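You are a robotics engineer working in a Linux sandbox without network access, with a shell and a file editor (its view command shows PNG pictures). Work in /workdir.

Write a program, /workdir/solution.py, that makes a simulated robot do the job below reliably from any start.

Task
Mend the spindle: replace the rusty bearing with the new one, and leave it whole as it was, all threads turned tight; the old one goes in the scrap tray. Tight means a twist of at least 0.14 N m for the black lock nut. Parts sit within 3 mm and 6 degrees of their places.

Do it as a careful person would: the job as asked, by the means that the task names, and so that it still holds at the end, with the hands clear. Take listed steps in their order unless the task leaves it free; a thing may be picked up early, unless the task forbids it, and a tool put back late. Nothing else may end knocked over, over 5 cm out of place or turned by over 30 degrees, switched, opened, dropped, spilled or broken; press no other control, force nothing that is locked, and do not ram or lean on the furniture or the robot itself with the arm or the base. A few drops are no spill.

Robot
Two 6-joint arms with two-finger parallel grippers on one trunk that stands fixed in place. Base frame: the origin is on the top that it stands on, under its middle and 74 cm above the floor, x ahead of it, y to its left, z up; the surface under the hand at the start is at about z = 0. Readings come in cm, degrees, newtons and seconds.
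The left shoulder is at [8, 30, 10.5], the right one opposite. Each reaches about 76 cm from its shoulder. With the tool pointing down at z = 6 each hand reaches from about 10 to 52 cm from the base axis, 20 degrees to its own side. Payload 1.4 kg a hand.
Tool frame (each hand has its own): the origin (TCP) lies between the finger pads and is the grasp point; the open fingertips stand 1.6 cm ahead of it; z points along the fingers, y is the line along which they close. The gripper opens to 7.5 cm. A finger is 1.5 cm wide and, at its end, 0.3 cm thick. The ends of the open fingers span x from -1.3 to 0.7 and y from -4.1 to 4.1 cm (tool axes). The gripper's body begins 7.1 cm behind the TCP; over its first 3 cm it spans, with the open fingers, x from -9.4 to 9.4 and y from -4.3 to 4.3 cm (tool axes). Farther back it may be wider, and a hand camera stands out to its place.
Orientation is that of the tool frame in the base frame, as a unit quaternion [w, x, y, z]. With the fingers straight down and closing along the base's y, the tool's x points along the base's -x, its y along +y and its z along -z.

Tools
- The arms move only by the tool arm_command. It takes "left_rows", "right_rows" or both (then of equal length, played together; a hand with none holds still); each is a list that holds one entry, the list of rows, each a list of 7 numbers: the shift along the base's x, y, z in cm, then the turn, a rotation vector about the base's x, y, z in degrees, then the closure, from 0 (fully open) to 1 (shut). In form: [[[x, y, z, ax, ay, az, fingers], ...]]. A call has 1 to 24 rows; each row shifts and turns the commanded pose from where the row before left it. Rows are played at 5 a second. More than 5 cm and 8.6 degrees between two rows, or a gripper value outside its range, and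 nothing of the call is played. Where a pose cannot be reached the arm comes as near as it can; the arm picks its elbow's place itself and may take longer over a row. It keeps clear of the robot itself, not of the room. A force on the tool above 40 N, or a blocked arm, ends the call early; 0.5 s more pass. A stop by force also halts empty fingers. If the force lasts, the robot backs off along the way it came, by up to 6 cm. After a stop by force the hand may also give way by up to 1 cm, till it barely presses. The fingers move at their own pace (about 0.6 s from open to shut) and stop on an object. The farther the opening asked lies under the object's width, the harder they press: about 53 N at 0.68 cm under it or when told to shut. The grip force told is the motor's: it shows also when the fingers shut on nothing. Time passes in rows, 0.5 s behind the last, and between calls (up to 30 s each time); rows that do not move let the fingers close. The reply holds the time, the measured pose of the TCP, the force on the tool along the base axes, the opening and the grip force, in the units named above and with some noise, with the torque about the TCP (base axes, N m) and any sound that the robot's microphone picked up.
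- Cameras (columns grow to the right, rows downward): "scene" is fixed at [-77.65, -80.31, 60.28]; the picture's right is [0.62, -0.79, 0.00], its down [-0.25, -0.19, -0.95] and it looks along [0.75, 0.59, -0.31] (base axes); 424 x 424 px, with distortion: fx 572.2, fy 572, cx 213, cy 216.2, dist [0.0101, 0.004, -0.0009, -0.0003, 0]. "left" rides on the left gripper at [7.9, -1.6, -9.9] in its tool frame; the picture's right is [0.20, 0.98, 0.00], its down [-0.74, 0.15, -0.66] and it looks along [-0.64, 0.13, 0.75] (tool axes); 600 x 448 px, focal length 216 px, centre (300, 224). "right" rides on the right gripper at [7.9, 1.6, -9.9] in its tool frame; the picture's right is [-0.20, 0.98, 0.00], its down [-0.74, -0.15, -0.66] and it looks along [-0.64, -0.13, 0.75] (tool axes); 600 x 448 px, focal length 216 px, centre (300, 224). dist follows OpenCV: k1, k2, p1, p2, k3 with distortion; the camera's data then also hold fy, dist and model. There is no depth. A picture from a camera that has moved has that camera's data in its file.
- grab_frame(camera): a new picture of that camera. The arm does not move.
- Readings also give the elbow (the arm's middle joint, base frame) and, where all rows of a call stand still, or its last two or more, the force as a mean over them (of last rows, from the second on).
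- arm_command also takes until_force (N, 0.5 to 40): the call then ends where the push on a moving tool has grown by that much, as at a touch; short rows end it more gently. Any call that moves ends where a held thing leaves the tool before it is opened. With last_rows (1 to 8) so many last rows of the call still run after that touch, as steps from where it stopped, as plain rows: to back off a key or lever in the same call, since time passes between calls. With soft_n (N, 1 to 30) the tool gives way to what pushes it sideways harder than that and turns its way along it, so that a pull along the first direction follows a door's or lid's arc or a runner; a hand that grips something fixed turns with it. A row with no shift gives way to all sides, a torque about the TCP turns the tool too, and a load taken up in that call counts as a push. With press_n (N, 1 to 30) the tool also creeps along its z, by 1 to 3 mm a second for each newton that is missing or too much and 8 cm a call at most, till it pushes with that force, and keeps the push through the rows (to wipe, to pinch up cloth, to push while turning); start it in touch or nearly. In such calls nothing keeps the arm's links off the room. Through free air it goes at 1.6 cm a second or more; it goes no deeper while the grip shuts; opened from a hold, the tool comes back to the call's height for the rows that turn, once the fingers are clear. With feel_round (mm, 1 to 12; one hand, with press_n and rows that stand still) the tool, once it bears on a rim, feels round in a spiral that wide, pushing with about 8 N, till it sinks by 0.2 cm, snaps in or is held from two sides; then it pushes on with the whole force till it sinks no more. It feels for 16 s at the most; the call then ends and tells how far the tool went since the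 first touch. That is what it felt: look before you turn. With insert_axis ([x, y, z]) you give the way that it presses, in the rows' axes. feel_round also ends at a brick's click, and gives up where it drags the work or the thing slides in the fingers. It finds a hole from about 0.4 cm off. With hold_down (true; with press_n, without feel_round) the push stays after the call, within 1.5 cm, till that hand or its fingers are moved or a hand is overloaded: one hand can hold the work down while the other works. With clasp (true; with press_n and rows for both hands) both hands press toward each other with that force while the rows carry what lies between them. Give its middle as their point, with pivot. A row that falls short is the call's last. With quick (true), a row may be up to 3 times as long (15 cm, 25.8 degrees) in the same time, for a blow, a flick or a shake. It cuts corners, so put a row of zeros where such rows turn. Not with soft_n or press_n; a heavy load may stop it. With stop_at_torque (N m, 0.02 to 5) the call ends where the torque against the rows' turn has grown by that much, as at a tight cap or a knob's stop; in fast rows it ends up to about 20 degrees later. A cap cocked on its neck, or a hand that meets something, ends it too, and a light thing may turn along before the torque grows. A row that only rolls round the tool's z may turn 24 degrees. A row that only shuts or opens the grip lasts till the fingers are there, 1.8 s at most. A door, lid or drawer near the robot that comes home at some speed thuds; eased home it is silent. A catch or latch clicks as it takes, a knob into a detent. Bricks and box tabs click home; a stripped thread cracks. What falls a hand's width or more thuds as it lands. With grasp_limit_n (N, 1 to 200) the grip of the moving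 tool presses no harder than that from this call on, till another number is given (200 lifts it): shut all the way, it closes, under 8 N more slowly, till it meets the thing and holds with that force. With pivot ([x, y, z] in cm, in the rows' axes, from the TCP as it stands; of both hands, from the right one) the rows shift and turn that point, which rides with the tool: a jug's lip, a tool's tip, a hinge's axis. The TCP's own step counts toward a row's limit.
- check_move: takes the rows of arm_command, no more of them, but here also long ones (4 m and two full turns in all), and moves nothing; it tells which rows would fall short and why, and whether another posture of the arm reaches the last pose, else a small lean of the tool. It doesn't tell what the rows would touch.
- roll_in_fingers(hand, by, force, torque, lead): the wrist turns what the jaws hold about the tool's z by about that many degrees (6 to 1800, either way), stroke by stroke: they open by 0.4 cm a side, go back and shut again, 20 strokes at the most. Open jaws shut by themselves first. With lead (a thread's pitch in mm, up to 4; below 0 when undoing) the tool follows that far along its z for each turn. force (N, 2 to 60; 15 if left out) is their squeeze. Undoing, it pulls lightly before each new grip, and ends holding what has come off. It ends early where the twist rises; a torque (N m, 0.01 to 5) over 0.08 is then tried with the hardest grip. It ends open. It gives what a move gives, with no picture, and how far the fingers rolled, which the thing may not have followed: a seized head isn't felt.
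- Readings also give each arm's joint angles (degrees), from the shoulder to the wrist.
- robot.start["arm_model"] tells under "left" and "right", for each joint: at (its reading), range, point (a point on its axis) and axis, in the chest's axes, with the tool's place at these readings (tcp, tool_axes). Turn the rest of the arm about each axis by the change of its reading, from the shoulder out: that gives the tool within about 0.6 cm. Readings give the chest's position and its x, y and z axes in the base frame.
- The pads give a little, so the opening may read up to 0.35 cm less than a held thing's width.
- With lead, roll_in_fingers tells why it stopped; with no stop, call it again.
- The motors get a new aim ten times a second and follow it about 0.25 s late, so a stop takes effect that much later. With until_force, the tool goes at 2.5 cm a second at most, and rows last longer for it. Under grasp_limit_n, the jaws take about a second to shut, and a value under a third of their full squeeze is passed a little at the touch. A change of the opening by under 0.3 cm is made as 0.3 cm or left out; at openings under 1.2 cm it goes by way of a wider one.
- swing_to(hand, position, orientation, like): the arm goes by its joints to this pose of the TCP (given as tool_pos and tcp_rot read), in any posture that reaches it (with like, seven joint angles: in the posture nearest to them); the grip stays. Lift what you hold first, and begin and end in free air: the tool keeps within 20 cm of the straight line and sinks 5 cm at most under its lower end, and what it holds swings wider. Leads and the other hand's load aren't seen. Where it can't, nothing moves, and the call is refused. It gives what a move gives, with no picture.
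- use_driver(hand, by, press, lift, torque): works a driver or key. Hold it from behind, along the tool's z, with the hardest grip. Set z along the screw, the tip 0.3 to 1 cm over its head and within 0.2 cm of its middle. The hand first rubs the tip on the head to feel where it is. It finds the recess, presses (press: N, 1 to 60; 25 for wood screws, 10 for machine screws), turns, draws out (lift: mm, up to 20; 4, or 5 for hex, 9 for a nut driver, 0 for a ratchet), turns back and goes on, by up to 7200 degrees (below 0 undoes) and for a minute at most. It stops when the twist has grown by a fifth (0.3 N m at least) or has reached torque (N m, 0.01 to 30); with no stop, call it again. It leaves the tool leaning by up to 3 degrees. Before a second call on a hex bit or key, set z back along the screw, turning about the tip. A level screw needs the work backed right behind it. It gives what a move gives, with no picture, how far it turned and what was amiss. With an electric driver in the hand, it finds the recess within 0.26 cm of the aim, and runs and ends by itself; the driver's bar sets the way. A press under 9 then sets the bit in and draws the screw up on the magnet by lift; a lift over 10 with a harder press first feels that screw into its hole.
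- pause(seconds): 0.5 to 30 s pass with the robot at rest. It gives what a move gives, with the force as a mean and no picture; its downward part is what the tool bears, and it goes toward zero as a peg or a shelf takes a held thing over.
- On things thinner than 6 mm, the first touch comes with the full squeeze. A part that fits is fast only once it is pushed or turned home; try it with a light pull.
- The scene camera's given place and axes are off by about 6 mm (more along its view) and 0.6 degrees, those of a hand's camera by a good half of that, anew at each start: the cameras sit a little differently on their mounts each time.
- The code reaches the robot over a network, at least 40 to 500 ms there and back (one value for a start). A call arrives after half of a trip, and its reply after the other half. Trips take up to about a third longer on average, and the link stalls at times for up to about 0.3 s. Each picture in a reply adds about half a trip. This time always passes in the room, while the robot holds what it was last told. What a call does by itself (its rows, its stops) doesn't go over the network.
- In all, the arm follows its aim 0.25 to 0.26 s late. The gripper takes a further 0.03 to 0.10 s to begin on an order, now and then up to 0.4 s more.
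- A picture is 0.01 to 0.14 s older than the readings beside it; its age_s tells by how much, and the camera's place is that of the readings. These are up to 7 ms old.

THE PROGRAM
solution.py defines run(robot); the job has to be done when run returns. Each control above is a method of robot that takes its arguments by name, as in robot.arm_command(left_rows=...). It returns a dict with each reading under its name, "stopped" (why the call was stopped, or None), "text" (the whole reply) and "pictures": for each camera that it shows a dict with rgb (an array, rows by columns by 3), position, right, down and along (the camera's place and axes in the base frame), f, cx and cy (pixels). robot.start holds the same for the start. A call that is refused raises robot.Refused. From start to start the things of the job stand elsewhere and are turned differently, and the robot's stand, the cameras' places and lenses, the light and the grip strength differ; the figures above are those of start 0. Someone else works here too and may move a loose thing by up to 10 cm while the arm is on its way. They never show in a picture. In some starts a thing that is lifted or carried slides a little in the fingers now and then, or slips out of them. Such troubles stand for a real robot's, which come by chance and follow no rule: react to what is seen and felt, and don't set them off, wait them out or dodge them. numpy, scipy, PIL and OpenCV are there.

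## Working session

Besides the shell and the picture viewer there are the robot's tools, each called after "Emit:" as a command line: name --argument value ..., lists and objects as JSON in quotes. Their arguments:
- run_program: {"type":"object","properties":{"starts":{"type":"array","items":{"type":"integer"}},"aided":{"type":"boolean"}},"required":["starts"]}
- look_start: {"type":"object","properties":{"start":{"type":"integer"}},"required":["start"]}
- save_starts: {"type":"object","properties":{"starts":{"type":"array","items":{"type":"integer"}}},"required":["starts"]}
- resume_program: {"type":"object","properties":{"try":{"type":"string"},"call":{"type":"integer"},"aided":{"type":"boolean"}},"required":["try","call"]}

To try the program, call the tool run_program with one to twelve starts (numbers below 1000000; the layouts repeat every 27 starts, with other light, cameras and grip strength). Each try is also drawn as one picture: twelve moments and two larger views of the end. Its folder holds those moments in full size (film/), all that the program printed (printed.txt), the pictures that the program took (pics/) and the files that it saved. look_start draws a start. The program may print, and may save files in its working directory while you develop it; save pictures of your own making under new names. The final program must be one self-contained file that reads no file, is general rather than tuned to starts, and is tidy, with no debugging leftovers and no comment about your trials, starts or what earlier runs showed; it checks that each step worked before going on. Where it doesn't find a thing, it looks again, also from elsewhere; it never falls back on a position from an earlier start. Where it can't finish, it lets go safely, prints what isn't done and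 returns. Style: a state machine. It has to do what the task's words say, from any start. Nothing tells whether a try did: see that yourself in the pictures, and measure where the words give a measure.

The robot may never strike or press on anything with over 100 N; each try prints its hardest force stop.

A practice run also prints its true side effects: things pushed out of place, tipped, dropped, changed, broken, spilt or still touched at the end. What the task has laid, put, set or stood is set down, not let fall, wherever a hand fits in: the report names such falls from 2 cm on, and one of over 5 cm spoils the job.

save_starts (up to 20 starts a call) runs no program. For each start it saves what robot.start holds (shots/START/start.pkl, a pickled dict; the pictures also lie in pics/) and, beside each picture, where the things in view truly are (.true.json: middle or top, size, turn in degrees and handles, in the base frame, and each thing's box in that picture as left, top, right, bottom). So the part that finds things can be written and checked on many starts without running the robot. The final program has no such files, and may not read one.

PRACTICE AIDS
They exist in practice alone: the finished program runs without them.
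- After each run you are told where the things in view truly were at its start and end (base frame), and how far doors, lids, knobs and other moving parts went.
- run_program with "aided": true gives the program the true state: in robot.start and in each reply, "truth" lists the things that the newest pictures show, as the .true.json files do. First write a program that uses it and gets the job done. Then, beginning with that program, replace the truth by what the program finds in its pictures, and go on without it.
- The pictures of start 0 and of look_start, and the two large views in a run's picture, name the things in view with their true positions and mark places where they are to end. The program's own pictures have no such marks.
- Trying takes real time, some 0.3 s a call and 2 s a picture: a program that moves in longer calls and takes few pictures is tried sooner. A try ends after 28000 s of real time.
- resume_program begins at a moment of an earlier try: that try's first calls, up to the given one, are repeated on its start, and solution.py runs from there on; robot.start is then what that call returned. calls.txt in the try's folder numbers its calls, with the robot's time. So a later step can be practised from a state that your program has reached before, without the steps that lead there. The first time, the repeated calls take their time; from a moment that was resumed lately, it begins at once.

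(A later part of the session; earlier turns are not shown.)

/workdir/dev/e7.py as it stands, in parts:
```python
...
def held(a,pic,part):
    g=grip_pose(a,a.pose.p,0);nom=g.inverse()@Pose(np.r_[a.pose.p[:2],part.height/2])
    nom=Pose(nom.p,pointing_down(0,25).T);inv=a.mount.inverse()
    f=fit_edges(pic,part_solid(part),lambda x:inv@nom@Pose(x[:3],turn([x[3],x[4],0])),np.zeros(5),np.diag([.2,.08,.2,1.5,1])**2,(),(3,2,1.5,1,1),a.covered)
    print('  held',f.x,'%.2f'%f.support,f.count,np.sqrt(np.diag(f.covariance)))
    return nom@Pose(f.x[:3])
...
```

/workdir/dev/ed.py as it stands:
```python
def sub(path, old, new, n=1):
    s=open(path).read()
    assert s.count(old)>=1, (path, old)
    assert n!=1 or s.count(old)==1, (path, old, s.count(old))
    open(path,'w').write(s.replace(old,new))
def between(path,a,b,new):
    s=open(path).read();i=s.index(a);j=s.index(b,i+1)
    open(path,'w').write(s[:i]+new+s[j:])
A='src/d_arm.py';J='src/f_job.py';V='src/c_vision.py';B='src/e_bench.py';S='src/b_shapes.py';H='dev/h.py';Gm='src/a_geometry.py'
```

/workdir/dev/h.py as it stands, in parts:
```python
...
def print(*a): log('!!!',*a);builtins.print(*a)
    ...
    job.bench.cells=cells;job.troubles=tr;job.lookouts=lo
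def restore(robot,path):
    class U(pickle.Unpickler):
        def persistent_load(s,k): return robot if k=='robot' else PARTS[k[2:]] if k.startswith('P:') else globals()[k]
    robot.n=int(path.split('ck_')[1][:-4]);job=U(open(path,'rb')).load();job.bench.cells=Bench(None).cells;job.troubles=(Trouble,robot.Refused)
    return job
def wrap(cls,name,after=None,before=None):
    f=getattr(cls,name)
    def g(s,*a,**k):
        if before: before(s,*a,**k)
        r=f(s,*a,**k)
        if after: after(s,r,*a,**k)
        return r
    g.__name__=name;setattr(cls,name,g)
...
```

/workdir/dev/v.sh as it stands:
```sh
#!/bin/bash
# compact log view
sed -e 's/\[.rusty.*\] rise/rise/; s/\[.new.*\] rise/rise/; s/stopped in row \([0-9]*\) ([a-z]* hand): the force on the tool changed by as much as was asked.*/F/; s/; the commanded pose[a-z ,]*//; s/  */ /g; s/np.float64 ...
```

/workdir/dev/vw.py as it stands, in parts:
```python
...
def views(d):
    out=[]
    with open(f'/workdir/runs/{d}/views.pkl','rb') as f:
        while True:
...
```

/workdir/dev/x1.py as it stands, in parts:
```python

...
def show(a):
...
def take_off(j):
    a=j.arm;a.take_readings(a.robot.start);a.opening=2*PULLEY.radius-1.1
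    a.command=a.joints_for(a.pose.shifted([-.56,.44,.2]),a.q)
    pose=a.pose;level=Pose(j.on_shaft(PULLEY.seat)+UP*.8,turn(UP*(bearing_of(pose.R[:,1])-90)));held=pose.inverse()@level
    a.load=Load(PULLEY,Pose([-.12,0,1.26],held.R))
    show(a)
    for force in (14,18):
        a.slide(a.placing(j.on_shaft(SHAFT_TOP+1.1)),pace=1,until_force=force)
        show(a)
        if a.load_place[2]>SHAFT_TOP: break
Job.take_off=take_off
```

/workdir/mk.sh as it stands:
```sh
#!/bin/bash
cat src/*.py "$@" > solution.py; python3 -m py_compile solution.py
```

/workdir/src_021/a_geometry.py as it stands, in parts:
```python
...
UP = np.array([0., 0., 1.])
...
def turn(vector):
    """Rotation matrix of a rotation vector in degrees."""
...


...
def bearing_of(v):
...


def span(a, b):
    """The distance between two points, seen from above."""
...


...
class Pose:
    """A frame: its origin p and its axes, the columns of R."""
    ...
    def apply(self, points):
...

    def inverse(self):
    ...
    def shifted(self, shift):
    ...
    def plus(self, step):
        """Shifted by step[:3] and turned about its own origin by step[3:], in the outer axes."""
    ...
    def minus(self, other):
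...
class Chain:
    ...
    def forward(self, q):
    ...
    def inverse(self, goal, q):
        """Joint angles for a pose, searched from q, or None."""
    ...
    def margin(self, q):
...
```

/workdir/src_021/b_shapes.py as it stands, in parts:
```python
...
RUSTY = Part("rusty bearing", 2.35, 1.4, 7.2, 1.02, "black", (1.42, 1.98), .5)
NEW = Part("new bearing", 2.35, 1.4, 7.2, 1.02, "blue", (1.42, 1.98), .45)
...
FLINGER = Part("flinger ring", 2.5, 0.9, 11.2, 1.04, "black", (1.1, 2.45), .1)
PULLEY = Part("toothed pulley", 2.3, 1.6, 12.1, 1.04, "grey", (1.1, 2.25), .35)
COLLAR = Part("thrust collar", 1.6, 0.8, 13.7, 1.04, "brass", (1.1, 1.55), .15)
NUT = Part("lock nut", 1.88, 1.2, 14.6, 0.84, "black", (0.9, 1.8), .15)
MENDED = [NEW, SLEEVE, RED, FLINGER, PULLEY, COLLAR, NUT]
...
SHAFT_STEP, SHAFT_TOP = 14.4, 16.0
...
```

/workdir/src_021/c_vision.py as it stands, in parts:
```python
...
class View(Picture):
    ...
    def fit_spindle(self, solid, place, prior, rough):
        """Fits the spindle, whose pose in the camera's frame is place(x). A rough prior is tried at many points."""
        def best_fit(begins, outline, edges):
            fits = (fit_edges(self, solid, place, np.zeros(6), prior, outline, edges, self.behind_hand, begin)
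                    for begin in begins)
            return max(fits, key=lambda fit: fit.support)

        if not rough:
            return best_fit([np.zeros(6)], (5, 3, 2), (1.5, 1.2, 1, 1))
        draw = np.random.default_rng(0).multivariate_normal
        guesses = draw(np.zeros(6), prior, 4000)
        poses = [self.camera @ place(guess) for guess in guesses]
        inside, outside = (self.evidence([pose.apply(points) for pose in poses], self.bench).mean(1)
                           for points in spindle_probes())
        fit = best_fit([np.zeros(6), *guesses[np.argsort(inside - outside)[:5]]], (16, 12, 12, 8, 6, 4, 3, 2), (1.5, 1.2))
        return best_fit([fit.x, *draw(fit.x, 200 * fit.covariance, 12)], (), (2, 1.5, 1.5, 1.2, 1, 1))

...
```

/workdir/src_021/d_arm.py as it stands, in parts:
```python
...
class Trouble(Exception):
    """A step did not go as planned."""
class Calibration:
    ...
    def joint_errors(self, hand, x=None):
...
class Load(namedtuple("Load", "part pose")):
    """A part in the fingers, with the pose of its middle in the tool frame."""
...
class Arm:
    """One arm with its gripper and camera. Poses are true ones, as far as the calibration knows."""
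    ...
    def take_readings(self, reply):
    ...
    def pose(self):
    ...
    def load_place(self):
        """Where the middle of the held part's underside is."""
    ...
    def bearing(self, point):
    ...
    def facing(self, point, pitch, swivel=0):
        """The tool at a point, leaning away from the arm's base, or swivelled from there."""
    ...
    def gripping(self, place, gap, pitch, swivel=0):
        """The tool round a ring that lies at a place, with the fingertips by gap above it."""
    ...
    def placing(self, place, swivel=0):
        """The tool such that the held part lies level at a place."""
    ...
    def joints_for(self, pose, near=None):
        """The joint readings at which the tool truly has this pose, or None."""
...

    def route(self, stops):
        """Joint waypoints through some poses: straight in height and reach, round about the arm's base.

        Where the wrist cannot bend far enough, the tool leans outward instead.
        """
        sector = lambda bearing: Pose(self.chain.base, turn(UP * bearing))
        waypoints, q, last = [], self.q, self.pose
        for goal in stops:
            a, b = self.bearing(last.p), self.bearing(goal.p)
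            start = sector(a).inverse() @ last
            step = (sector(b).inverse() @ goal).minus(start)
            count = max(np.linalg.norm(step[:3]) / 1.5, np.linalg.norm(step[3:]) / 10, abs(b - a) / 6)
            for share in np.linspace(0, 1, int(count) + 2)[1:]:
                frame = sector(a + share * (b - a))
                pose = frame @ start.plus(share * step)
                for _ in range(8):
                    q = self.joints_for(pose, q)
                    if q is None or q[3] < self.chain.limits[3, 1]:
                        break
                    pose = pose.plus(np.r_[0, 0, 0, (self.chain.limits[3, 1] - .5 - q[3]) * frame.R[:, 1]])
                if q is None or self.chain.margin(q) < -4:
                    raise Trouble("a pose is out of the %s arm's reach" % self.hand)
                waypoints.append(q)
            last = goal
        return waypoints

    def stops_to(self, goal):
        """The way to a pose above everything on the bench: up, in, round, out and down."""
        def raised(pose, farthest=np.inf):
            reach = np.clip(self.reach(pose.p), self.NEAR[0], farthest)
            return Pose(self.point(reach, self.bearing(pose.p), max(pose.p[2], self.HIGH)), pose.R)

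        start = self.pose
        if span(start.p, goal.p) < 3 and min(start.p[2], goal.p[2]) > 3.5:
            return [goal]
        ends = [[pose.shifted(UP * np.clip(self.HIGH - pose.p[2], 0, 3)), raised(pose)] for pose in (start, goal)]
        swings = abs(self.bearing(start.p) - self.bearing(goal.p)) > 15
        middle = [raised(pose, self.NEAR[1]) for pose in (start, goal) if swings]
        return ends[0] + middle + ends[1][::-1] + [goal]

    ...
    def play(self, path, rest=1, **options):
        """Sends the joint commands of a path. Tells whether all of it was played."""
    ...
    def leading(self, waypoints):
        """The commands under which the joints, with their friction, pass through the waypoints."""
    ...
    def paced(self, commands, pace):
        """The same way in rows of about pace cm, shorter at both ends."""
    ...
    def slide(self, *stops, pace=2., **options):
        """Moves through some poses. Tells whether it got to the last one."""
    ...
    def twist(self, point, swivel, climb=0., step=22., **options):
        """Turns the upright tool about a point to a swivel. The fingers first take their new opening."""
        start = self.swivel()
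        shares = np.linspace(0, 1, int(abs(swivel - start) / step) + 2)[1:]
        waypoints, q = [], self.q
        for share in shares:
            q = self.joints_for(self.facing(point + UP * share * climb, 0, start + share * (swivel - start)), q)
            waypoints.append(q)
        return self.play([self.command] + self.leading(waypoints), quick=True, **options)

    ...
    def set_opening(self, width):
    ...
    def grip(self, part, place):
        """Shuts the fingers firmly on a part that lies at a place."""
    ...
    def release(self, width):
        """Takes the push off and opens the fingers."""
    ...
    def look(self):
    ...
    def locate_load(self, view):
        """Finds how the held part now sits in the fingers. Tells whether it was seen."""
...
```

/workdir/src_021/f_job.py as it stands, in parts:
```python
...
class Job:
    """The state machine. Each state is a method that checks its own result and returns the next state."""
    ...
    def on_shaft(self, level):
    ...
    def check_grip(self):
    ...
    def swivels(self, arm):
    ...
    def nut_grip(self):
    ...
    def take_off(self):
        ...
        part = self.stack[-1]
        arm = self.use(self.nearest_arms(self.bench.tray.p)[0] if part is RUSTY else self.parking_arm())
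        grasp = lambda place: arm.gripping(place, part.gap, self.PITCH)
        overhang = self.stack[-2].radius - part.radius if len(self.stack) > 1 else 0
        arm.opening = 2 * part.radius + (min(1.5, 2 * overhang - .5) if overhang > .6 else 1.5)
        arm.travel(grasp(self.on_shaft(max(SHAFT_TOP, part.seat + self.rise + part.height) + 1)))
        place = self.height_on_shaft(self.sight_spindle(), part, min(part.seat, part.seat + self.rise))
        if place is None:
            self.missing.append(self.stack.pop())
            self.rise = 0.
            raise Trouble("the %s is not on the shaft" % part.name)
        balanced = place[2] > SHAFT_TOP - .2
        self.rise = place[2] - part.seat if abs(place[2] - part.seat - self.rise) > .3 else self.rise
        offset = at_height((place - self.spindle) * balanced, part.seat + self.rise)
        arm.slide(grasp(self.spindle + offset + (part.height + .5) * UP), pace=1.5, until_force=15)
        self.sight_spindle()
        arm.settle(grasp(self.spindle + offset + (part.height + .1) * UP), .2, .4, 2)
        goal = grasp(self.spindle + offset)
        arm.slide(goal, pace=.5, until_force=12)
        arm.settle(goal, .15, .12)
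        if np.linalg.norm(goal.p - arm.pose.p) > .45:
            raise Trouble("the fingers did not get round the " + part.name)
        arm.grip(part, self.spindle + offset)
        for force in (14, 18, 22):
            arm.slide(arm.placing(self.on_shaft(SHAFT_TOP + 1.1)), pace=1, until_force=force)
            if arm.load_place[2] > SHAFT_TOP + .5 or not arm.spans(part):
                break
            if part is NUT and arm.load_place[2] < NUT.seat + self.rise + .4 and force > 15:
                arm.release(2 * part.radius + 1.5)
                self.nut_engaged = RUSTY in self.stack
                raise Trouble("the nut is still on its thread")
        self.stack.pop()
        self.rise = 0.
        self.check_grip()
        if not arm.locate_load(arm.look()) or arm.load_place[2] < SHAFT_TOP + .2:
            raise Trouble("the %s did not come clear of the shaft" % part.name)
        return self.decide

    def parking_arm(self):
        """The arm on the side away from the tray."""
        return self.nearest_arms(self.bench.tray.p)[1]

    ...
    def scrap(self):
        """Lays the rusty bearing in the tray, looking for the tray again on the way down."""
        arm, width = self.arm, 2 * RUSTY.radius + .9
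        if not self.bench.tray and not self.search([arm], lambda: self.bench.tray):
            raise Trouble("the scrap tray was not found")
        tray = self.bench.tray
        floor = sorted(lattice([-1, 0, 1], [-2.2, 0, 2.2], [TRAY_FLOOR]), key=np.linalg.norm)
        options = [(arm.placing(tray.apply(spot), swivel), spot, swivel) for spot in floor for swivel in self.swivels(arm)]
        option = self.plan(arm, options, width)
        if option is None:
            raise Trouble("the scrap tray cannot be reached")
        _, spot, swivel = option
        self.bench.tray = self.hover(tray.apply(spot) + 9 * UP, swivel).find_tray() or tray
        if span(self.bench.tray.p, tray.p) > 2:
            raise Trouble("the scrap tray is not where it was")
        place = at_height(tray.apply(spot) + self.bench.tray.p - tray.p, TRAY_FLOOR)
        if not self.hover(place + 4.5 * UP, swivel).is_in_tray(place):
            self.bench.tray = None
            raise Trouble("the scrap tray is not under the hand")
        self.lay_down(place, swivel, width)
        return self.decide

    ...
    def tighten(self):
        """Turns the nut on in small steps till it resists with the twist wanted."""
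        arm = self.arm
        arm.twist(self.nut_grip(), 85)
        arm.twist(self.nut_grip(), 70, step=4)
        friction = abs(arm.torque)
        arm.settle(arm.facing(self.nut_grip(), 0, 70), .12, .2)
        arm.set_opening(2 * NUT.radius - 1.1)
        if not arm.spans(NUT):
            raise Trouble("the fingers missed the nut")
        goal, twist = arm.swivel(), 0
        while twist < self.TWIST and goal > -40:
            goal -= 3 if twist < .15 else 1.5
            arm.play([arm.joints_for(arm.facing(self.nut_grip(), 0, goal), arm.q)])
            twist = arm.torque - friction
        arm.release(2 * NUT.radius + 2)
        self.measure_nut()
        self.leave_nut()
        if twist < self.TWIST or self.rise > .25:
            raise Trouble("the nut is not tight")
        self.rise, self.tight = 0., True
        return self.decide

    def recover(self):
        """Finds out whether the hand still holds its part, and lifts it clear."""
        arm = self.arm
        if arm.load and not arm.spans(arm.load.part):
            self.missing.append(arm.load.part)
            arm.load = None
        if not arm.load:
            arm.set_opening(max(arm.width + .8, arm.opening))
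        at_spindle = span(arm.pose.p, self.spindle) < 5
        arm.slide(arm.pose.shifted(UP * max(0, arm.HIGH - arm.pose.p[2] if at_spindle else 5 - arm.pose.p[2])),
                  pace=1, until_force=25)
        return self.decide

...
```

View /tmp/v.png

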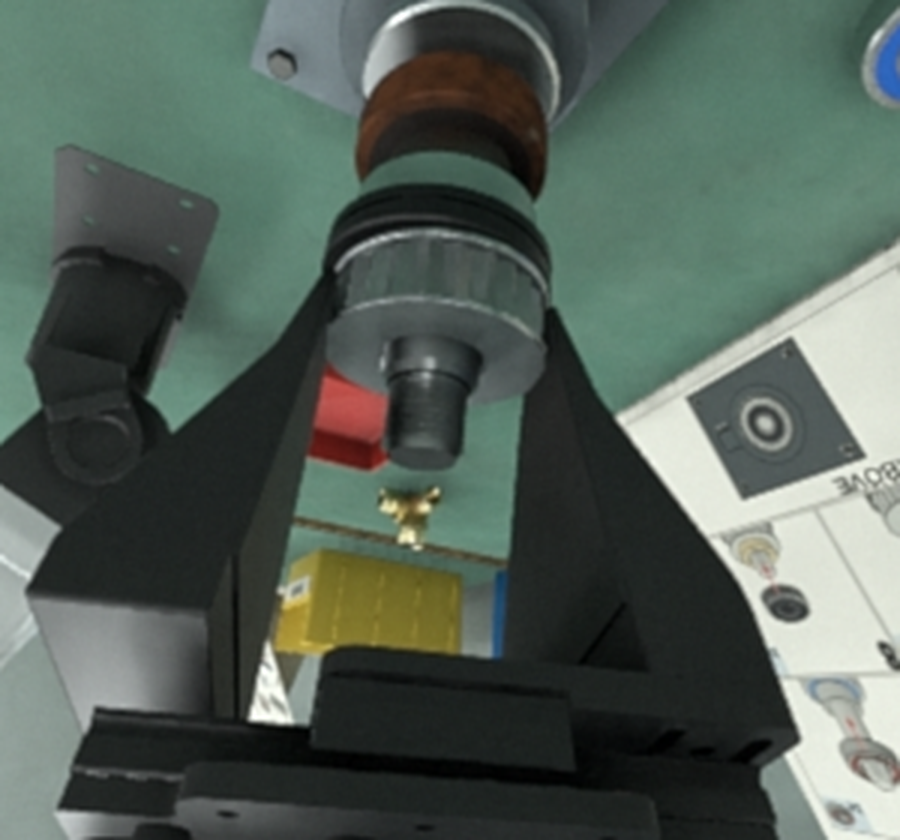

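```bash
cd /workdir && python3 - <<'EOF'
s=open('dev/x1.py').read()
s=s.replace("""    for force in (14,18):
        a.slide(a.placing(j.on_shaft(SHAFT_TOP+1.1)),pace=1,until_force=force)
        show(a)
        if a.load_place[2]>SHAFT_TOP: break
""","""    for force in (14,18,22):
        a.slide(a.placing(j.on_shaft(SHAFT_TOP+1.1)),pace=1,until_force=force)
        show(a)
        if a.load_place[2]>SHAFT_TOP: break
        a.play([a.q.copy()]);show(a)
    else:
        pl=a.load_place
        a.release(6.1);show(a)
        a.slide(a.pose.shifted(.2*UP));show(a)
        a.grip(PULLEY,j.on_shaft(PULLEY.seat));show(a)
        a.slide(a.placing(j.on_shaft(SHAFT_TOP+1.1)),pace=1,until_force=14)
        show(a)
""")
open('dev/x1.py','w').write(s)
EOF
./mk.sh dev/h.py dev/x1.py
```

```text
(no output)
```

Emit:
resume_program --try "021_start1036" --call 132 --aided true

```text
start 1036: the program ran to its end; ended at 299 s after 11 calls; force stops 0; side effects: sp pulley is still touched; picture: runs/024_start1036/film.png
truly, at the start (base frame, cm): new bearing middle [27.1, 1.3, 0.7], turned -159.0 degrees; steel spacer sleeve middle [14.0, -5.0, 9.3], turned -90.0 degrees; red bearing middle [14.0, -5.0, 10.6], turned -90.0 degrees; black flinger ring middle [14.0, -5.0, 11.7], turned -90.0 degrees; toothed pulley middle [14.0, -5.0, 12.9], turned -90.0 degrees; brass thrust collar middle [14.0, -5.0, 14.1], turned -90.0 degrees; black lock nut middle [14.0, -5.0, 15.2], turned -90.0 degrees; rusty bearing middle [14.0, -5.0, 7.9], turned -90.0 degrees; scrap top [21.0, -35.0, 0.4], turned -90.0 degrees; oil can middle [47.0, 40.0, 9.3], turned -90.0 degrees; scrap tray middle [21.0, -35.0, 1.5], turned -90.0 degrees; yellow-marked valve body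 middle [34.5, -53.0, 2.5], turned -90.0 degrees; leaflet middle [45.3, -4.5, 13.3], turned -83.0 degrees
truly, at the end (base frame, cm): new bearing middle [27.1, 1.3, 0.7], turned -159.0 degrees; steel spacer sleeve middle [14.0, -5.0, 9.3], turned -89.0 degrees; red bearing middle [14.0, -5.0, 10.6], turned -89.0 degrees; black flinger ring middle [14.0, -5.0, 11.7], turned -84.0 degrees; toothed pulley middle [14.1, -5.4, 17.9], turned -86.0 degrees; black lock nut middle [20.6, 12.5, 0.6], turned -168.0 degrees; rusty bearing middle [14.0, -5.0, 7.9], turned -90.0 degrees; scrap top [21.0, -35.0, 0.4], turned -90.0 degrees; scrap tray middle [21.0, -35.0, 1.5], turned -90.0 degrees; leaflet middle [45.3, -4.5, 13.3], turned -83.0 degrees; yellow-marked valve body middle [34.5, -53.0, 2.5], turned -90.0 degrees
```

```bash
cd /workdir && dev/v.sh $(ls -d runs/*_start1036 | tail -1)/log.txt | cut -c1-500
```

```text
frame keys ['stopped', 'text', 'taken', 'truth', 'pictures']
 TRUTH [('black flinger ring', [13.9, -5.0, 11.7], 1), ('toothed pulley', [14.1, -5.0, 13.0], 0)] load-S [0.01 0.02 12.24] lag [-0.56 0.44 0.2] F [-0.3 -4.6 3.] w 4.43/54 [0.02, -0.31, 0.0] None
 slide 126 False 14 miss [0. 0.01 -4.83] load-S [-0.01 0.04 12.25] lag [-0.55 0.46 0.17] F [0.2 -5.7 3.9] w 4.43/53
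 TRUTH [('black flinger ring', [13.9, -5.0, 11.7], 2), ('toothed pulley', [14.1, -5.0, 13.0], 1)] load-S [-0.01 0.04 12.25] lag [-0.55 0.46 0.17] F [0.2 -5.7 3.9] w 4.43/53 [0.12, -0.25, -0.04] F
 TRUTH [('black flinger ring', [13.9, -5.0, 11.7], 2), ('toothed pulley', [14.1, -5.0, 13.0], 1)] load-S [-0.03 -0. 12.22] lag [0.01 0.05 0.03] F [-4.8 4.4 0.4] w 4.43/53 [-0.08, -0.43, 0.04] None
 slide 130 False 18 miss [-0.01 -0.04 -4.74] load-S [-0.06 0.16 12.3] lag [0.04 0.05 0.23] F [1.5 -5.3 4.8] w 4.39/54
 TRUTH [('black flinger ring', [14.0, -5.0, 11.7], 3), ('toothed pulley', [14.0, -5.0, 13.0], 2)] load-S [-0.06 0.16 12.3] lag [0.04 0.05 0.23] F [1.5 -5.3 4.8] w 4.39/54 [-0.2, -0.22, -0.04] F
 TRUTH [('black flinger ring', [14.0, -5.0, 11.7], 0), ('toothed pulley', [14.0, -5.0, 13.0], 3)] load-S [-0.1 0.24 12.28] lag [0.02 0.04 -0.] F [-2.5 4.7 0.] w 4.39/52 [-0.24, -0.15, -0.01] None
 slide 134 True 22 miss [0. -0.31 0.11] load-S [-0.04 -0.21 17.17] lag [0.09 -0.28 0.59] F [-0.7 2.2 -3.1] w 4.39/53
 TRUTH [('black flinger ring', [14.0, -5.0, 11.7], 0), ('toothed pulley', [14.1, -5.4, 17.9], 4)] load-S [-0.04 -0.21 17.17] lag [0.09 -0.28 0.59] F [-0.7 2.2 -3.1] w 4.39/53 [0.01, 0.02, -0.05] None
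END call 135 t 298.2 pics 6 cpu 1
```

```bash
cd /workdir && dev/v.sh runs/021_start1036/log.txt | awk '/== pick call 235/{f=1} f{print; n++} n>42{exit}' | cut -c1-330; grep -h "out of reach" runs/02[01]_*/log.txt | cut -c1-260
```

```text
== pick call 235 t 473.7 right [] rise 0.00 load None cpu 39
 plan (25, (0.0)) call 237
 match 239 new bearing [28.5 0.07 -0.15] from [29.84 1.33 -0.2] rate 0.82 sup 0.75/190 
 match 241 new bearing None from [28.5 0.07 -0.15] rate 0.06 sup 0.75/190 
!!! pick: the new bearing is not where it was
== recover call 241 t 484.5 left [] rise 0.00 load None cpu 40
 slide 243 True 25 miss [0.02 -0.13 -0.33] tcp [28.4 0.4 4.67] lag [-0.19 -0.1 0.82] F [-1.1 2. -1.6] w 7.31/0
== find_part call 243 t 487.8 left [] rise 0.00 load None cpu 40
 match 245 new bearing [24.28 -3.15 -0.13] from [24.33 -3.36 0.] rate 0.84 sup 0.67/191 
== pick call 245 t 489.5 left [] rise 0.00 load None cpu 40
 plan (-24, (-50.0)) call 247
 STOP 248 None ['right hand out of reach, approached as far as the arm can: row 4 (row 4: joint 4 at its end (1 is at the shoulder); short by 1.9 cm and 3.0 degrees)']
 slide 248 False None miss [-1.2 -21.49 10.9] tcp [23.31 -24.62 20.27] lag [0. 0. 0.] F [-1.4 -1.8 -2.9] w 6.52/0
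!!! pick: the right arm was stopped on its way
== recover call 248 t 496.3 right [] rise 0.00 load None cpu 40
 slide 250 True 25 miss [0. 0.01 -0.] tcp [23.32 -24.5 20.31] lag [-0.01 -0.12 -0.03] F [-0.6 -0.2 -1.] w 7.31/0
== pick call 250 t 499.3 right [] rise 0.00 load None cpu 40
 plan (-24, (-50.0)) call 251
 STOP 252 None ['right hand out of reach, approached as far as the arm can: row 2 (row 2: joint 4 at its end (1 is at the shoulder); short by 1.1 cm and 2.0 degrees)']
 slide 252 False None miss [-1.37 -19.33 10.62] tcp [23.14 -22.46 19.99] lag [0. 0. 0.] F [-1.4 -1.4 -3.3] w 6.52/0
!!! pick: the right arm was stopped on its way
== recover call 252 t 500.8 right [] rise 0.00 load None cpu 40
 slide 254 True 25 miss [0.01 0.01 0.01] tcp [23.24 -22.42 20.03] lag [-0.09 -0.04 -0.04] F [-2.5 -2.1 -2.6] w 7.31/0
== pick call 254 t 503.8 right [] rise 0.00 load None cpu 41
 plan (-24, (-50.0)) call 255
 match 257 new bearing [24.13 -3.59 0.11] from [24.28 -3.15 -0.13] rate 0.98 sup 0.97/180 
 match 259 new bearing [24.28 -3.58 0.16] from [24.13 -3.59 0.11] rate 0.97 sup 0.89/180 
 settle 260 1 miss [-0.14 -0.1 -0.35]
 slide 261 True 12 miss [0.26 0.12 0.44] tcp [24.77 -3.44 2.6] lag [-0.12 -0.45 -1.06] F [-0.2 0.6 2.4] w 6.52/0
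 settle 262 1 miss [-0. 0.15 -0.03]
 grip new bearing dw -0.16 [-0.33 -0. 1.26] pitch -23.9
 held 265 True rate 0.96 sup 0.89/166 [0.05 -0.01 -0.05 -2.14] p [-0.39 -0.01 1.29] pitch -26.1 load [24.4 -3.42 2.28] lag [0.07 -0.01 1.32] F [0.4 0.7 -4.] w 4.54/55 
== park call 265 t 518.1 right [] rise 0.00 load new bearing cpu 42
 plan (array([9.5, -60.5, 0.]), (-20.0)) call 269
 held 272 True rate 0.89 sup 0.86/164 [-0.22 0. -0.44 0.85] p [-0.39 -0.01 1.78] pitch -25.2 load [9.17 -60.97 7.22] lag [0.22 0.09 0.23] F [-1.1 4.7 -2.1] w 4.50/53 
 slide 273 True 15 miss [0.02 0.01 -0.2] load [9.5 -60.47 1.3] lag [0.14 0.05 0.36] F [-2.1 9.1 -1.9] w 4.50/53
 settle 273 0 miss [0.02 0.01 0.1]
 slide 274 False 9 miss [0.13 0.1 1.07] load [9.63 -60.38 0.58] lag [0.1 -0.01 -0.] F [1.3 -3.9 0.1] w 4.50/53
 release load [9.63 -60.38 0.58] lag [0.1 -0.01 -0.] F [1.3 -3.9 0.1] w 4.50/53 lag6 0.0 Tz 0.02
 match 278 new bearing [9.46 -60.39 0.45] from [9.63 -60.38 0.58] rate 0.93 sup 0.87/181 
== pick call 278 t 540.3 right [] rise 0.00 load None cpu 44
 plan (25, (-0.0)) call 279
 match 281 new bearing [9.54 -60.76 0.34] from [9.46 -60.39 0.45] rate 0.88 sup 0.71/190 
      STOP 224 None ["left hand out of reach, approached as far as the arm can: row 1 (row 1: the arm would meet the robot's body; short by 0.6 cm and 1.0 degrees)"]
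      STOP 225 None ["left hand out of reach, approached as far as the arm can: row 1 (row 1: the arm would meet the robot's body; short by 0.3 cm and 1.0 degrees)"]
      STOP 226 None ["left hand out of reach, approached as far as the arm can: row 1 (row 1: the arm would meet the robot's body; short by 0.4 cm and 1.0 degrees)"]
      STOP 228 None ["left hand out of reach, approached as far as the arm can: row 1 (row 1: the arm would meet the robot's body; short by 0.6 cm and 0.0 degrees)"]
      STOP 230 None ["left hand out of reach, approached as far as the arm can: row 1 (row 1: the arm would meet the robot's body; short by 1.1 cm and 0.0 degrees)"]
      STOP 231 None ["left hand out of reach, approached as far as the arm can: row 2 (row 2: the arm would meet the robot's body; short by 0.6 cm and 0.0 degrees)"]
      STOP 217 None ["left hand out of reach, approached as far as the arm can: row 1 (row 1: the arm would meet the robot's body; short by 1.5 cm and 1.0 degrees)"]
      STOP 218 None ["left hand out of reach, approached as far as the arm can: row 1 (row 1: the arm would meet the robot's body; short by 1.7 cm and 2.0 degrees)"]
      STOP 219 None ["left hand out of reach, approached as far as the arm can: row 1 (row 1: the arm would meet the robot's body; short by 1.8 cm and 2.0 degrees)"]
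      STOP 220 None ["left hand out of reach, approached as far as the arm can: row 2 (row 2: the arm would meet the robot's body; short by 0.3 cm and 0.0 degrees)"]
      STOP 221 None ["left hand out of reach, approached as far as the arm can: row 1 (row 1: the arm would meet the robot's body; short by 1.4 cm and 1.0 degrees)"]
      STOP 222 None ["left hand out of reach, approached as far as the arm can: row 1 (row 1: the arm would meet the robot's body; short by 1.4 cm and 1.0 degrees)"]
      STOP 223 None ["left hand out of reach, approached as far as the arm can: row 1 (row 1: the arm would meet the robot's body; short by 1.5 cm and 1.0 degrees)"]
      STOP 224 None ["left hand out of reach, approached as far as the arm can: row 1 (row 1: the arm would meet the robot's body; short by 1.4 cm and 1.0 degrees)"]
      STOP 251 None ["left hand out of reach, approached as far as the arm can: row 3 (row 3: the arm would meet the robot's body; short by 0.7 cm and 0.0 degrees)"]
      STOP 137 None ['left hand out of reach, approached as far as the arm can: row 7 (row 7: joint 4 at its end (1 is at the shoulder); short by 0.8 cm and 0.0 degrees)']
      STOP 248 None ['right hand out of reach, approached as far as the arm can: row 4 (row 4: joint 4 at its end (1 is at the shoulder); short by 1.9 cm and 3.0 degrees)']
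      STOP 252 None ['right hand out of reach, approached as far as the arm can: row 2 (row 2: joint 4 at its end (1 is at the shoulder); short by 1.1 cm and 2.0 degrees)']
      STOP 235 None ["left hand out of reach, approached as far as the arm can: row 1 (row 1: the arm would meet the robot's body; short by 1.8 cm and 2.0 degrees)"]
      STOP 236 None ["left hand out of reach, approached as far as the arm can: row 1 (row 1: the arm would meet the robot's body; short by 1.8 cm and 2.0 degrees)"]
      STOP 237 None ["left hand out of reach, approached as far as the arm can: row 1 (row 1: the arm would meet the robot's body; short by 2.0 cm and 2.0 degrees)"]
      STOP 238 None ["left hand out of reach, approached as far as the arm can: row 3 (row 3: the arm would meet the robot's body; short by 0.4 cm and 0.0 degrees)"]
      STOP 239 None ["left hand out of reach, approached as far as the arm can: row 1 (row 1: the arm would meet the robot's body; short by 1.4 cm and 1.0 degrees)"]
      STOP 240 None ["left hand out of reach, approached as far as the arm can: row 1 (row 1: the arm would meet the robot's body; short by 1.4 cm and 1.0 degrees)"]
      STOP 241 None ["left hand out of reach, approached as far as the arm can: row 1 (row 1: the arm would meet the robot's body; short by 1.4 cm and 1.0 degrees)"]
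      STOP 242 None ["left hand out of reach, approached as far as the arm can: row 1 (row 1: the arm would meet the robot's body; short by 1.4 cm and 1.0 degrees)"]
```

```bash
cd /workdir && cat dev/load.py | head -30; cat dev/q9.py | head -30; sed -n 246,256p runs/021_start1036/calls.txt
```

```text
import pickle,glob,sys
exec(''.join(open(f).read() for f in sorted(glob.glob('/workdir/src/*.py'))))
np.set_printoptions(precision=2,suppress=True,linewidth=220)
class Rb:
    def __init__(s,n): s.start=pickle.load(open(f'/workdir/shots/{n}/start.pkl','rb'))
def tile(ims,cols):
    h=max(i.shape[0] for i in ims);w=max(i.shape[1] for i in ims)
    M=np.zeros((h*((len(ims)+cols-1)//cols),w*cols,3),np.uint8)
    for k,i in enumerate(ims): M[h*(k//cols):h*(k//cols)+i.shape[0],w*(k%cols):w*(k%cols)+i.shape[1]]=i
    return M
def crop(rgb,x0,y0,w,h,sc,pts=(),label='',gamma=1):
    x0=int(np.clip(x0,0,rgb.shape[1]-w));y0=int(np.clip(y0,0,rgb.shape[0]-h))
    im=cv2.resize((255*(np.asarray(rgb)[y0:y0+h,x0:x0+w,::-1]/255.)**gamma).astype(np.uint8),None,fx=sc,fy=sc,interpolation=cv2.INTER_CUBIC)
    for u in pts: cv2.circle(im,tuple(int(v) for v in np.round((u-[x0,y0]+.5)*sc-.5)),1,(0,255,255),-1)
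    cv2.putText(im,label,(3,12),0,.4,(0,0,255),1)
    return im
exec(open('/workdir/dev/load.py').read())
rb=Rb(3)
def poses(arm):
    bearings = sorted(arm.side * np.arange(-90, 91, 45), key=lambda b: abs(b - arm.bearing(arm.pose.p)))
    yield [arm.facing(arm.point(17, b, 16), 4) for b in bearings]
    yield [arm.facing(arm.point(20, arm.side * b, 15), 0, arm.side * swivel)
           for b, swivel in ((-10, -100), (-40, -100), (-25, 0), (-50, 100), (0, 100))]
    yield [arm.facing(arm.point(21, b, 27), 35) for b in bearings]
for h in('left','right'):
    arm=Arm(rb,h,Calibration());print(arm.chain.limits.T)
    arm.q=arm.joints_for(arm.facing(arm.point(17,0,21),18))
    for st in range(3):
        for pose in list(poses(arm))[st]:
            try:
                w=np.array(arm.route(arm.stops_to(pose)));arm.q=w[-1]
                print(h,st,pose.p,arm.q,'margin %.1f'%min(arm.chain.margin(q) for q in w))
            except Trouble as t: print(h,st,pose.p,t)
246 494.4 s arm_command
247 494.8 s check_move
248 496.3 s arm_command
249 497.8 s arm_command
250 499.3 s arm_command
251 499.6 s check_move
252 500.8 s arm_command
253 502.3 s arm_command
254 503.8 s arm_command
255 504.1 s check_move
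256 507.9 s arm_command
```

```bash
cd /workdir && cat > dev/q11.py <<'EOF'
exec(open('/workdir/dev/load.py').read())
import os;os.chdir('/tmp')
h=open('/workdir/dev/h.py').read()
PARTS={p.name:p for p in MENDED+[RUSTY]}
exec(h[h.index('def restore'):h.index('def wrap')])
class R: Refused=Exception
for ck in (245,250,254):
    j=restore(R(),'/workdir/runs/021_start1036/ck_%d.pkl'%ck);a=j.right
    print(a.chain.limits.T,a.q,a.command,a.calibration.joint_errors('right'))
    g=a.gripping(j.bench.places[NEW]+7.5*UP,NEW.gap,-24,-50)
    w=a.paced(a.leading(a.route(a.stops_to(g))),3.2)
    for q in w[:9]: print(q,a.chain.forward(q).p)
EOF
python3 dev/q11.py
```

```text
[[-148.  -88.    2.  -88.    2. -118.]
 [ 173.  118.  175.   88.  178.  118.]] [  4.32 -25.05 103.88  81.95  90.86   4.86] [  4.05 -24.16 102.95  82.28  90.05   4.13] [-3.83 -0.28  0.17  1.72 -0.27 -4.11]
[  4.51 -23.01 102.34  81.39  89.94   4.61] [ 24.36 -28.18  21.11]
[  8.13 -19.58 100.42  84.14  89.13   8.38] [ 24.1  -26.51  20.88]
[ 14.31 -13.86  97.29  87.3   87.33  13.65] [ 23.94 -23.55  20.57]
[ 20.06 -10.92  96.28  87.9   84.94  18.27] [ 23.42 -20.62  20.22]
[25.39 -9.14 96.8  87.28 82.13 22.22] [ 22.45 -17.85  19.66]
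[30.4  -7.41 97.06 87.32 78.67 25.57] [ 20.94 -15.29  19.33]
[35.31 -5.62 97.28 87.9  74.93 28.47] [ 18.97 -13.03  19.13]
[39.9  -3.46 97.03 87.78 71.55 30.96] [ 17.31 -10.89  18.96]
[41.86  2.17 90.77 87.04 72.41 33.04] [19.07 -8.48 19.09]
[[-148.  -88.    2.  -88.    2. -118.]
 [ 173.  118.  175.   88.  178.  118.]] [ 16.15 -13.51  97.75  87.17  87.4   15.18] [ 15.9  -13.88  98.08  86.89  87.46  14.94] [-3.83 -0.28  0.17  1.72 -0.27 -4.11]
[ 17.7  -12.7   97.39  87.35  86.55  16.48] [ 23.59 -22.03  20.23]
[ 21.28 -10.7   96.39  87.9   84.72  19.42] [ 23.2  -20.1   20.13]
[26.4  -9.   96.2  87.11 81.63 23.14] [ 22.41 -17.25  19.89]
[31.29 -7.2  96.17 87.47 78.15 26.28] [ 20.84 -14.76  19.66]
[35.94 -5.44 97.22 87.9  74.51 28.92] [ 18.75 -12.74  19.15]
[40.1  -2.93 96.37 87.65 71.71 31.17] [ 17.52 -10.65  18.99]
[42.07  2.88 90.04 87.18 72.42 33.26] [19.2  -8.23 19.1 ]
[43.7   8.8  83.55 87.15 71.49 34.97] [20.48 -5.56 19.18]
[44.79 13.   78.4  85.18 70.82 36.12] [21.98 -3.   19.2 ]
[[-148.  -88.    2.  -88.    2. -118.]
 [ 173.  118.  175.   88.  178.  118.]] [ 20.14 -11.42  97.14  87.17  85.7   18.79] [ 20.08 -11.67  97.43  87.13  85.7   18.84] [-3.83 -0.28  0.17  1.72 -0.27 -4.11]
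[ 21.85 -10.56  96.77  87.5   84.7   20.23] [ 23.17 -19.83  19.94]
[25.39 -8.76 95.94 87.9  82.65 22.87] [ 22.57 -17.91  19.87]
[30.34 -7.33 97.01 87.09 79.22 26.11] [ 21.14 -15.33  19.27]
[35.19 -5.64 97.25 87.58 75.33 28.74] [ 19.18 -13.05  19.09]
[39.81 -3.7  97.33 87.83 71.48 30.87] [ 17.21 -10.99  18.94]
[41.77  1.91 91.04 87.05 72.41 32.94] [19.01 -8.59 19.1 ]
[43.52  8.1  84.36 87.11 71.6  34.79] [20.33 -5.87 19.17]
[44.72 12.81 78.66 85.64 70.94 36.05] [21.83 -3.25 19.2 ]
[45.26 12.77 78.5  79.49 69.4  36.73] [22.99 -1.05 19.39]
```

```bash
cd /workdir && cat > dev/q12.py <<'EOF'
import pickle,glob,numpy as np
for r in sorted(glob.glob('runs/02[01]_*/views.pkl')):
    f=open(r,'rb');L=[]
    while True:
        try: L.append(pickle.load(f))
        except EOFError: break
    q=[round(float(e['q'][3]),1) for e in L if e['state'] in('unscrew','screw','tighten')]
    print(r,q)
EOF
python3 dev/q12.py
```

```text
runs/020_start1004/views.pkl [79.7, 83.7, 84.1, 84.7, 85.0, 85.1, 79.5, 85.2, 83.8, 83.6, 83.0, 82.0, 83.2]
runs/020_start1019/views.pkl []
runs/020_start30/views.pkl [80.9, 84.6, 85.3, 85.5, 85.8, 86.3, 80.5, 86.5, 85.7, 85.4, 84.8, 84.3, 84.6]
runs/020_start32/views.pkl [80.0, 83.7, 84.7, 85.8, 85.9, 85.7, 79.7, 85.7, 85.0, 84.5, 83.8, 83.0, 83.8]
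runs/020_start33/views.pkl [77.7, 81.8, 83.3, 83.9, 84.4, 84.3, 78.1, 83.3, 83.1, 83.2, 82.5, 81.1, 81.4]
runs/020_start35/views.pkl [77.5, 80.8, 81.8, 81.9, 82.5, 83.0, 77.2, 82.2, 82.1, 82.2, 81.4, 81.0, 80.3]
runs/020_start37/views.pkl [78.5, 81.5, 82.5, 83.2, 83.5, 83.7, 78.6, 83.9, 83.6, 82.7, 82.2, 80.6, 81.9]
runs/020_start39/views.pkl [79.4, 82.9, 83.3, 83.8, 84.3, 85.0, 78.9, 84.5, 83.1, 82.8, 82.9, 81.4, 82.2]
runs/020_start41/views.pkl [81.6, 86.0, 87.2, 87.4, 87.5, 88.1, 81.3, 87.3, 87.0, 87.0, 86.5, 86.6, 85.5]
runs/020_start42/views.pkl [77.4, 80.9, 82.0, 82.5, 82.9, 83.2, 77.4, 83.1, 83.2, 83.2, 82.5, 81.4, 81.5]
runs/020_start43/views.pkl [78.9, 82.2, 82.9, 83.2, 83.7, 84.1, 78.0, 83.9, 84.0, 83.9, 83.2, 81.8, 82.1]
runs/020_start45/views.pkl [79.6, 83.3, 84.3, 84.7, 85.4, 85.7, 79.4, 85.0, 85.1, 84.2, 83.9, 83.0, 83.1]
runs/021_start1002/views.pkl [81.1, 84.5, 85.2, 85.7, 86.2, 86.3, 80.3, 85.5, 84.9, 85.1, 84.3, 83.4, 84.6]
runs/021_start1003/views.pkl [82.0, 83.5, 86.6, 87.0, 87.5, 87.5, 81.3, 85.8, 87.4, 87.3, 86.9, 85.8, 84.2]
runs/021_start1016/views.pkl [81.1, 84.4, 85.1, 85.6, 85.9, 86.4, 80.3, 85.6, 85.4, 84.9, 84.8, 84.2, 84.3]
runs/021_start1019/views.pkl [74.5, 78.0, 79.7, 80.8, 80.3, 80.5, 73.9, 79.4, 79.5, 79.1, 78.7, 78.5, 77.8]
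runs/021_start1036/views.pkl [78.2, 82.0, 83.0, 83.5, 84.3, 84.7, 77.4, 83.5, 84.5, 84.1, 84.0, 82.9, 81.6]
runs/021_start39/views.pkl [79.2, 82.9, 83.5, 84.0, 84.2, 84.4, 77.8, 84.4, 83.2, 83.2, 82.5, 81.8, 82.6]
runs/021_start46/views.pkl [80.3, 84.1, 84.5, 85.2, 85.7, 86.2, 79.4, 85.6, 85.4, 85.1, 84.4, 83.5, 83.1]
runs/021_start49/views.pkl [80.0, 83.2, 84.0, 84.6, 85.3, 85.6, 79.6, 85.0, 85.1, 83.9, 83.3, 83.1, 83.3]
runs/021_start51/views.pkl [77.9, 81.5, 82.5, 82.7, 82.9, 83.1, 77.7, 83.1, 82.3, 82.1, 82.1, 81.0, 80.9]
runs/021_start52/views.pkl [83.6, 87.2, 87.5, 88.0, 87.9, 88.3, 82.9, 86.8, 87.8, 87.3, 86.3, 85.6, 86.6]
runs/021_start55/views.pkl [81.2, 84.8, 85.2, 85.8, 85.8, 86.0, 80.6, 86.6, 85.6, 85.2, 84.9, 83.9, 84.6]
runs/021_start56/views.pkl [79.1, 83.1, 84.0, 84.6, 84.8, 85.5, 80.3, 85.1, 85.1, 84.7, 84.4, 83.4, 82.7]
```

```bash
cd /workdir && cat > /tmp/e.py <<'EOF'
exec(open('dev/ed.py').read())
sub(S,'"grey", (1.1, 2.25), .35)','"grey", (1.1, 2.25), .55)')
between(A,'    def route(self, stops):','    def stops_to(self, goal):','''    def joints_toward(self, pose, q):
        """The same, but where the wrist cannot bend far enough, the tool leans outward instead."""
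        across, most = turn(UP * self.bearing(pose.p))[:, 1], self.chain.limits[3, 1] - 1
        for _ in range(8):
            q = self.joints_for(pose, q)
            if q is None or q[3] < most:
                break
            pose = pose.plus(np.r_[0, 0, 0, (most - .2 - q[3]) * across])
        if q is None or self.chain.margin(q) < -4:
            raise Trouble("a pose is out of the %s arm's reach" % self.hand)
        return q

    def route(self, stops):
        """Joint waypoints through some poses: straight in height and reach, round about the arm's base."""
        sector = lambda bearing: Pose(self.chain.base, turn(UP * bearing))
        waypoints, q, last = [], self.q, self.pose
        for goal in stops:
            a, b = self.bearing(last.p), self.bearing(goal.p)
            start = sector(a).inverse() @ last
            step = (sector(b).inverse() @ goal).minus(start)
            count = max(np.linalg.norm(step[:3]) / 1.5, np.linalg.norm(step[3:]) / 10, abs(b - a) / 6)
            for share in np.linspace(0, 1, int(count) + 2)[1:]:
                q = self.joints_toward(sector(a + share * (b - a)) @ start.plus(share * step), q)
                waypoints.append(q)
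            last = goal
        return waypoints

''')
sub(A,'q = self.joints_for(self.facing(point + UP * share * climb','q = self.joints_toward(self.facing(point + UP * share * climb')
sub(J,'arm.play([arm.joints_for(arm.facing(self.nut_grip(), 0, goal), arm.q)])','arm.play([arm.joints_toward(arm.facing(self.nut_grip(), 0, goal), arm.q)])')
between(J,'        for force in (14, 18, 22):','    def parking_arm(self):','''        self.stack.pop()
        self.rise = 0.
        self.draw_off()
        if not arm.locate_load(arm.look()):
            raise Trouble("the %s was not seen in the fingers" % part.name)
        if self.load_on_shaft():
            raise Trouble("the %s did not come clear of the shaft" % part.name)
        return self.decide

    def load_on_shaft(self):
        place = self.arm.load_place
        return span(place, self.spindle) < 1.5 and place[2] < SHAFT_TOP + .3

    def draw_off(self):
        """Lifts the held part off the shaft, easing off where it sticks. Failing that, lowers it and lets go."""
        arm, part = self.arm, self.arm.load.part
        for _ in range(3):
            arm.slide(arm.placing(self.on_shaft(SHAFT_TOP + 1.1)), pace=1, until_force=16)
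            self.check_grip()
            if arm.load_place[2] > SHAFT_TOP + .5:
                return
            arm.play([arm.q])
        arm.slide(arm.placing(self.on_shaft(part.seat)), pace=.5, until_force=10)
        arm.release(2 * part.radius + 1.4)
        self.missing.append(part)
        self.nut_engaged = part is NUT and RUSTY in self.stack
        raise Trouble("the %s sticks on the shaft" % part.name)

''')
sub(J,'''            arm.set_opening(max(arm.width + .8, arm.opening))
        at_spindle''','''            arm.set_opening(max(arm.width + .8, arm.opening))
        elif self.load_on_shaft():
            self.draw_off()
        at_spindle''')
sub(J,'''        options = [(arm.placing(tray.apply(spot), swivel), spot, swivel) for spot in floor for swivel in self.swivels(arm)]
''','''        options = [(arm.placing(tray.apply(spot), swivel), spot, swivel)
                   for spot in floor for swivel in self.swivels(arm)]
''')
sub(V,'''        fit = best_fit([np.zeros(6), *guesses[np.argsort(inside - outside)[:5]]], (16, 12, 12, 8, 6, 4, 3, 2), (1.5, 1.2))
''','''        likeliest = guesses[np.argsort(inside - outside)[:5]]
        fit = best_fit([np.zeros(6), *likeliest], (16, 12, 12, 8, 6, 4, 3, 2), (1.5, 1.2))
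''')
EOF
python3 /tmp/e.py && awk 'length>120{print FILENAME": "FNR}' src/*.py; grep -n "nut_engaged" src/*.py
```

```text
src/f_job.py:20:        self.nut_engaged, self.scrapped, self.tight = True, False, False
src/f_job.py:169:            return self.unscrew if self.nut_engaged else self.take_off
src/f_job.py:335:                self.nut_engaged = False
src/f_job.py:389:        self.nut_engaged = part is NUT and RUSTY in self.stack
```

```bash
cd /workdir && cat > dev/x1.py <<'EOF'

RESUME='/workdir/runs/021_start1036/ck_124.pkl'
_take=Job.take_off
def take_off(j):
    Job.take_off=_take
    a=j.arm;a.take_readings(a.robot.start);a.opening=2*PULLEY.radius-1.1
    a.command=a.joints_for(a.pose.shifted([-.56,.44,.2]),a.q)
    pose=a.pose;level=Pose(j.on_shaft(PULLEY.seat)+UP*.8,turn(UP*(bearing_of(pose.R[:,1])-90)));held=pose.inverse()@level
    a.load=Load(PULLEY,Pose([-.12,0,1.26],held.R))
    j.stack.pop()
    s=Arm.slide
    def weak(a,*x,**k):
        if k.get('until_force')==16: k['until_force']=6
        return s(a,*x,**k)
    Arm.slide=weak
    try: j.draw_off()
    finally: Arm.slide=s
    return j.decide
Job.take_off=take_off
_park=Job.park
def park(j): _park(j)
Job.park=park
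EOF
./mk.sh dev/h.py dev/x1.py
```

```text
(no output)
```

Emit:
resume_program --try "021_start1036" --call 132

```text
start 1036: the program ran to its end; ended at 339 s after 35 calls; force stops 0; side effects: none; picture: runs/025_start1036/film.png
truly, at the start (base frame, cm): new bearing middle [27.1, 1.3, 0.7], turned -159.0 degrees; steel spacer sleeve middle [14.0, -5.0, 9.3], turned -90.0 degrees; red bearing middle [14.0, -5.0, 10.6], turned -90.0 degrees; black flinger ring middle [14.0, -5.0, 11.7], turned -90.0 degrees; toothed pulley middle [14.0, -5.0, 12.9], turned -90.0 degrees; brass thrust collar middle [14.0, -5.0, 14.1], turned -90.0 degrees; black lock nut middle [14.0, -5.0, 15.2], turned -90.0 degrees; rusty bearing middle [14.0, -5.0, 7.9], turned -90.0 degrees; scrap top [21.0, -35.0, 0.4], turned -90.0 degrees; oil can middle [47.0, 40.0, 9.3], turned -90.0 degrees; scrap tray middle [21.0, -35.0, 1.5], turned -90.0 degrees; yellow-marked valve body middle [34.5, -53.0, 2.5], turned -90.0 degrees; leaflet middle [45.3, -4.5, 13.3], turned -83.0 degrees
truly, at the end (base frame, cm): new bearing middle [27.1, 1.3, 0.7], turned -159.0 degrees; steel spacer sleeve middle [14.0, -5.0, 9.3], turned -90.0 degrees; red bearing middle [14.0, -5.0, 10.6], turned -90.0 degrees; black flinger ring middle [14.0, -5.0, 11.7], turned -87.0 degrees; toothed pulley middle [28.3, 27.1, 0.8], turned -21.0 degrees; brass thrust collar middle [25.7, 19.9, 0.4], turned -41.0 degrees; black lock nut middle [20.6, 12.5, 0.6], turned -168.0 degrees; rusty bearing middle [14.0, -5.0, 7.9], turned -90.0 degrees; scrap top [21.0, -35.0, 0.4], turned -90.0 degrees; scrap tray middle [21.0, -35.0, 1.5], turned -90.0 degrees; oil can middle [47.0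, 40.0, 9.3], turned -90.0 degrees; yellow-marked valve body middle [34.5, -53.0, 2.5], turned -90.0 degrees; leaflet middle [45.3, -4.5, 13.3], turned -83.0 degrees
take_off: the toothed pulley sticks on the shaft
```

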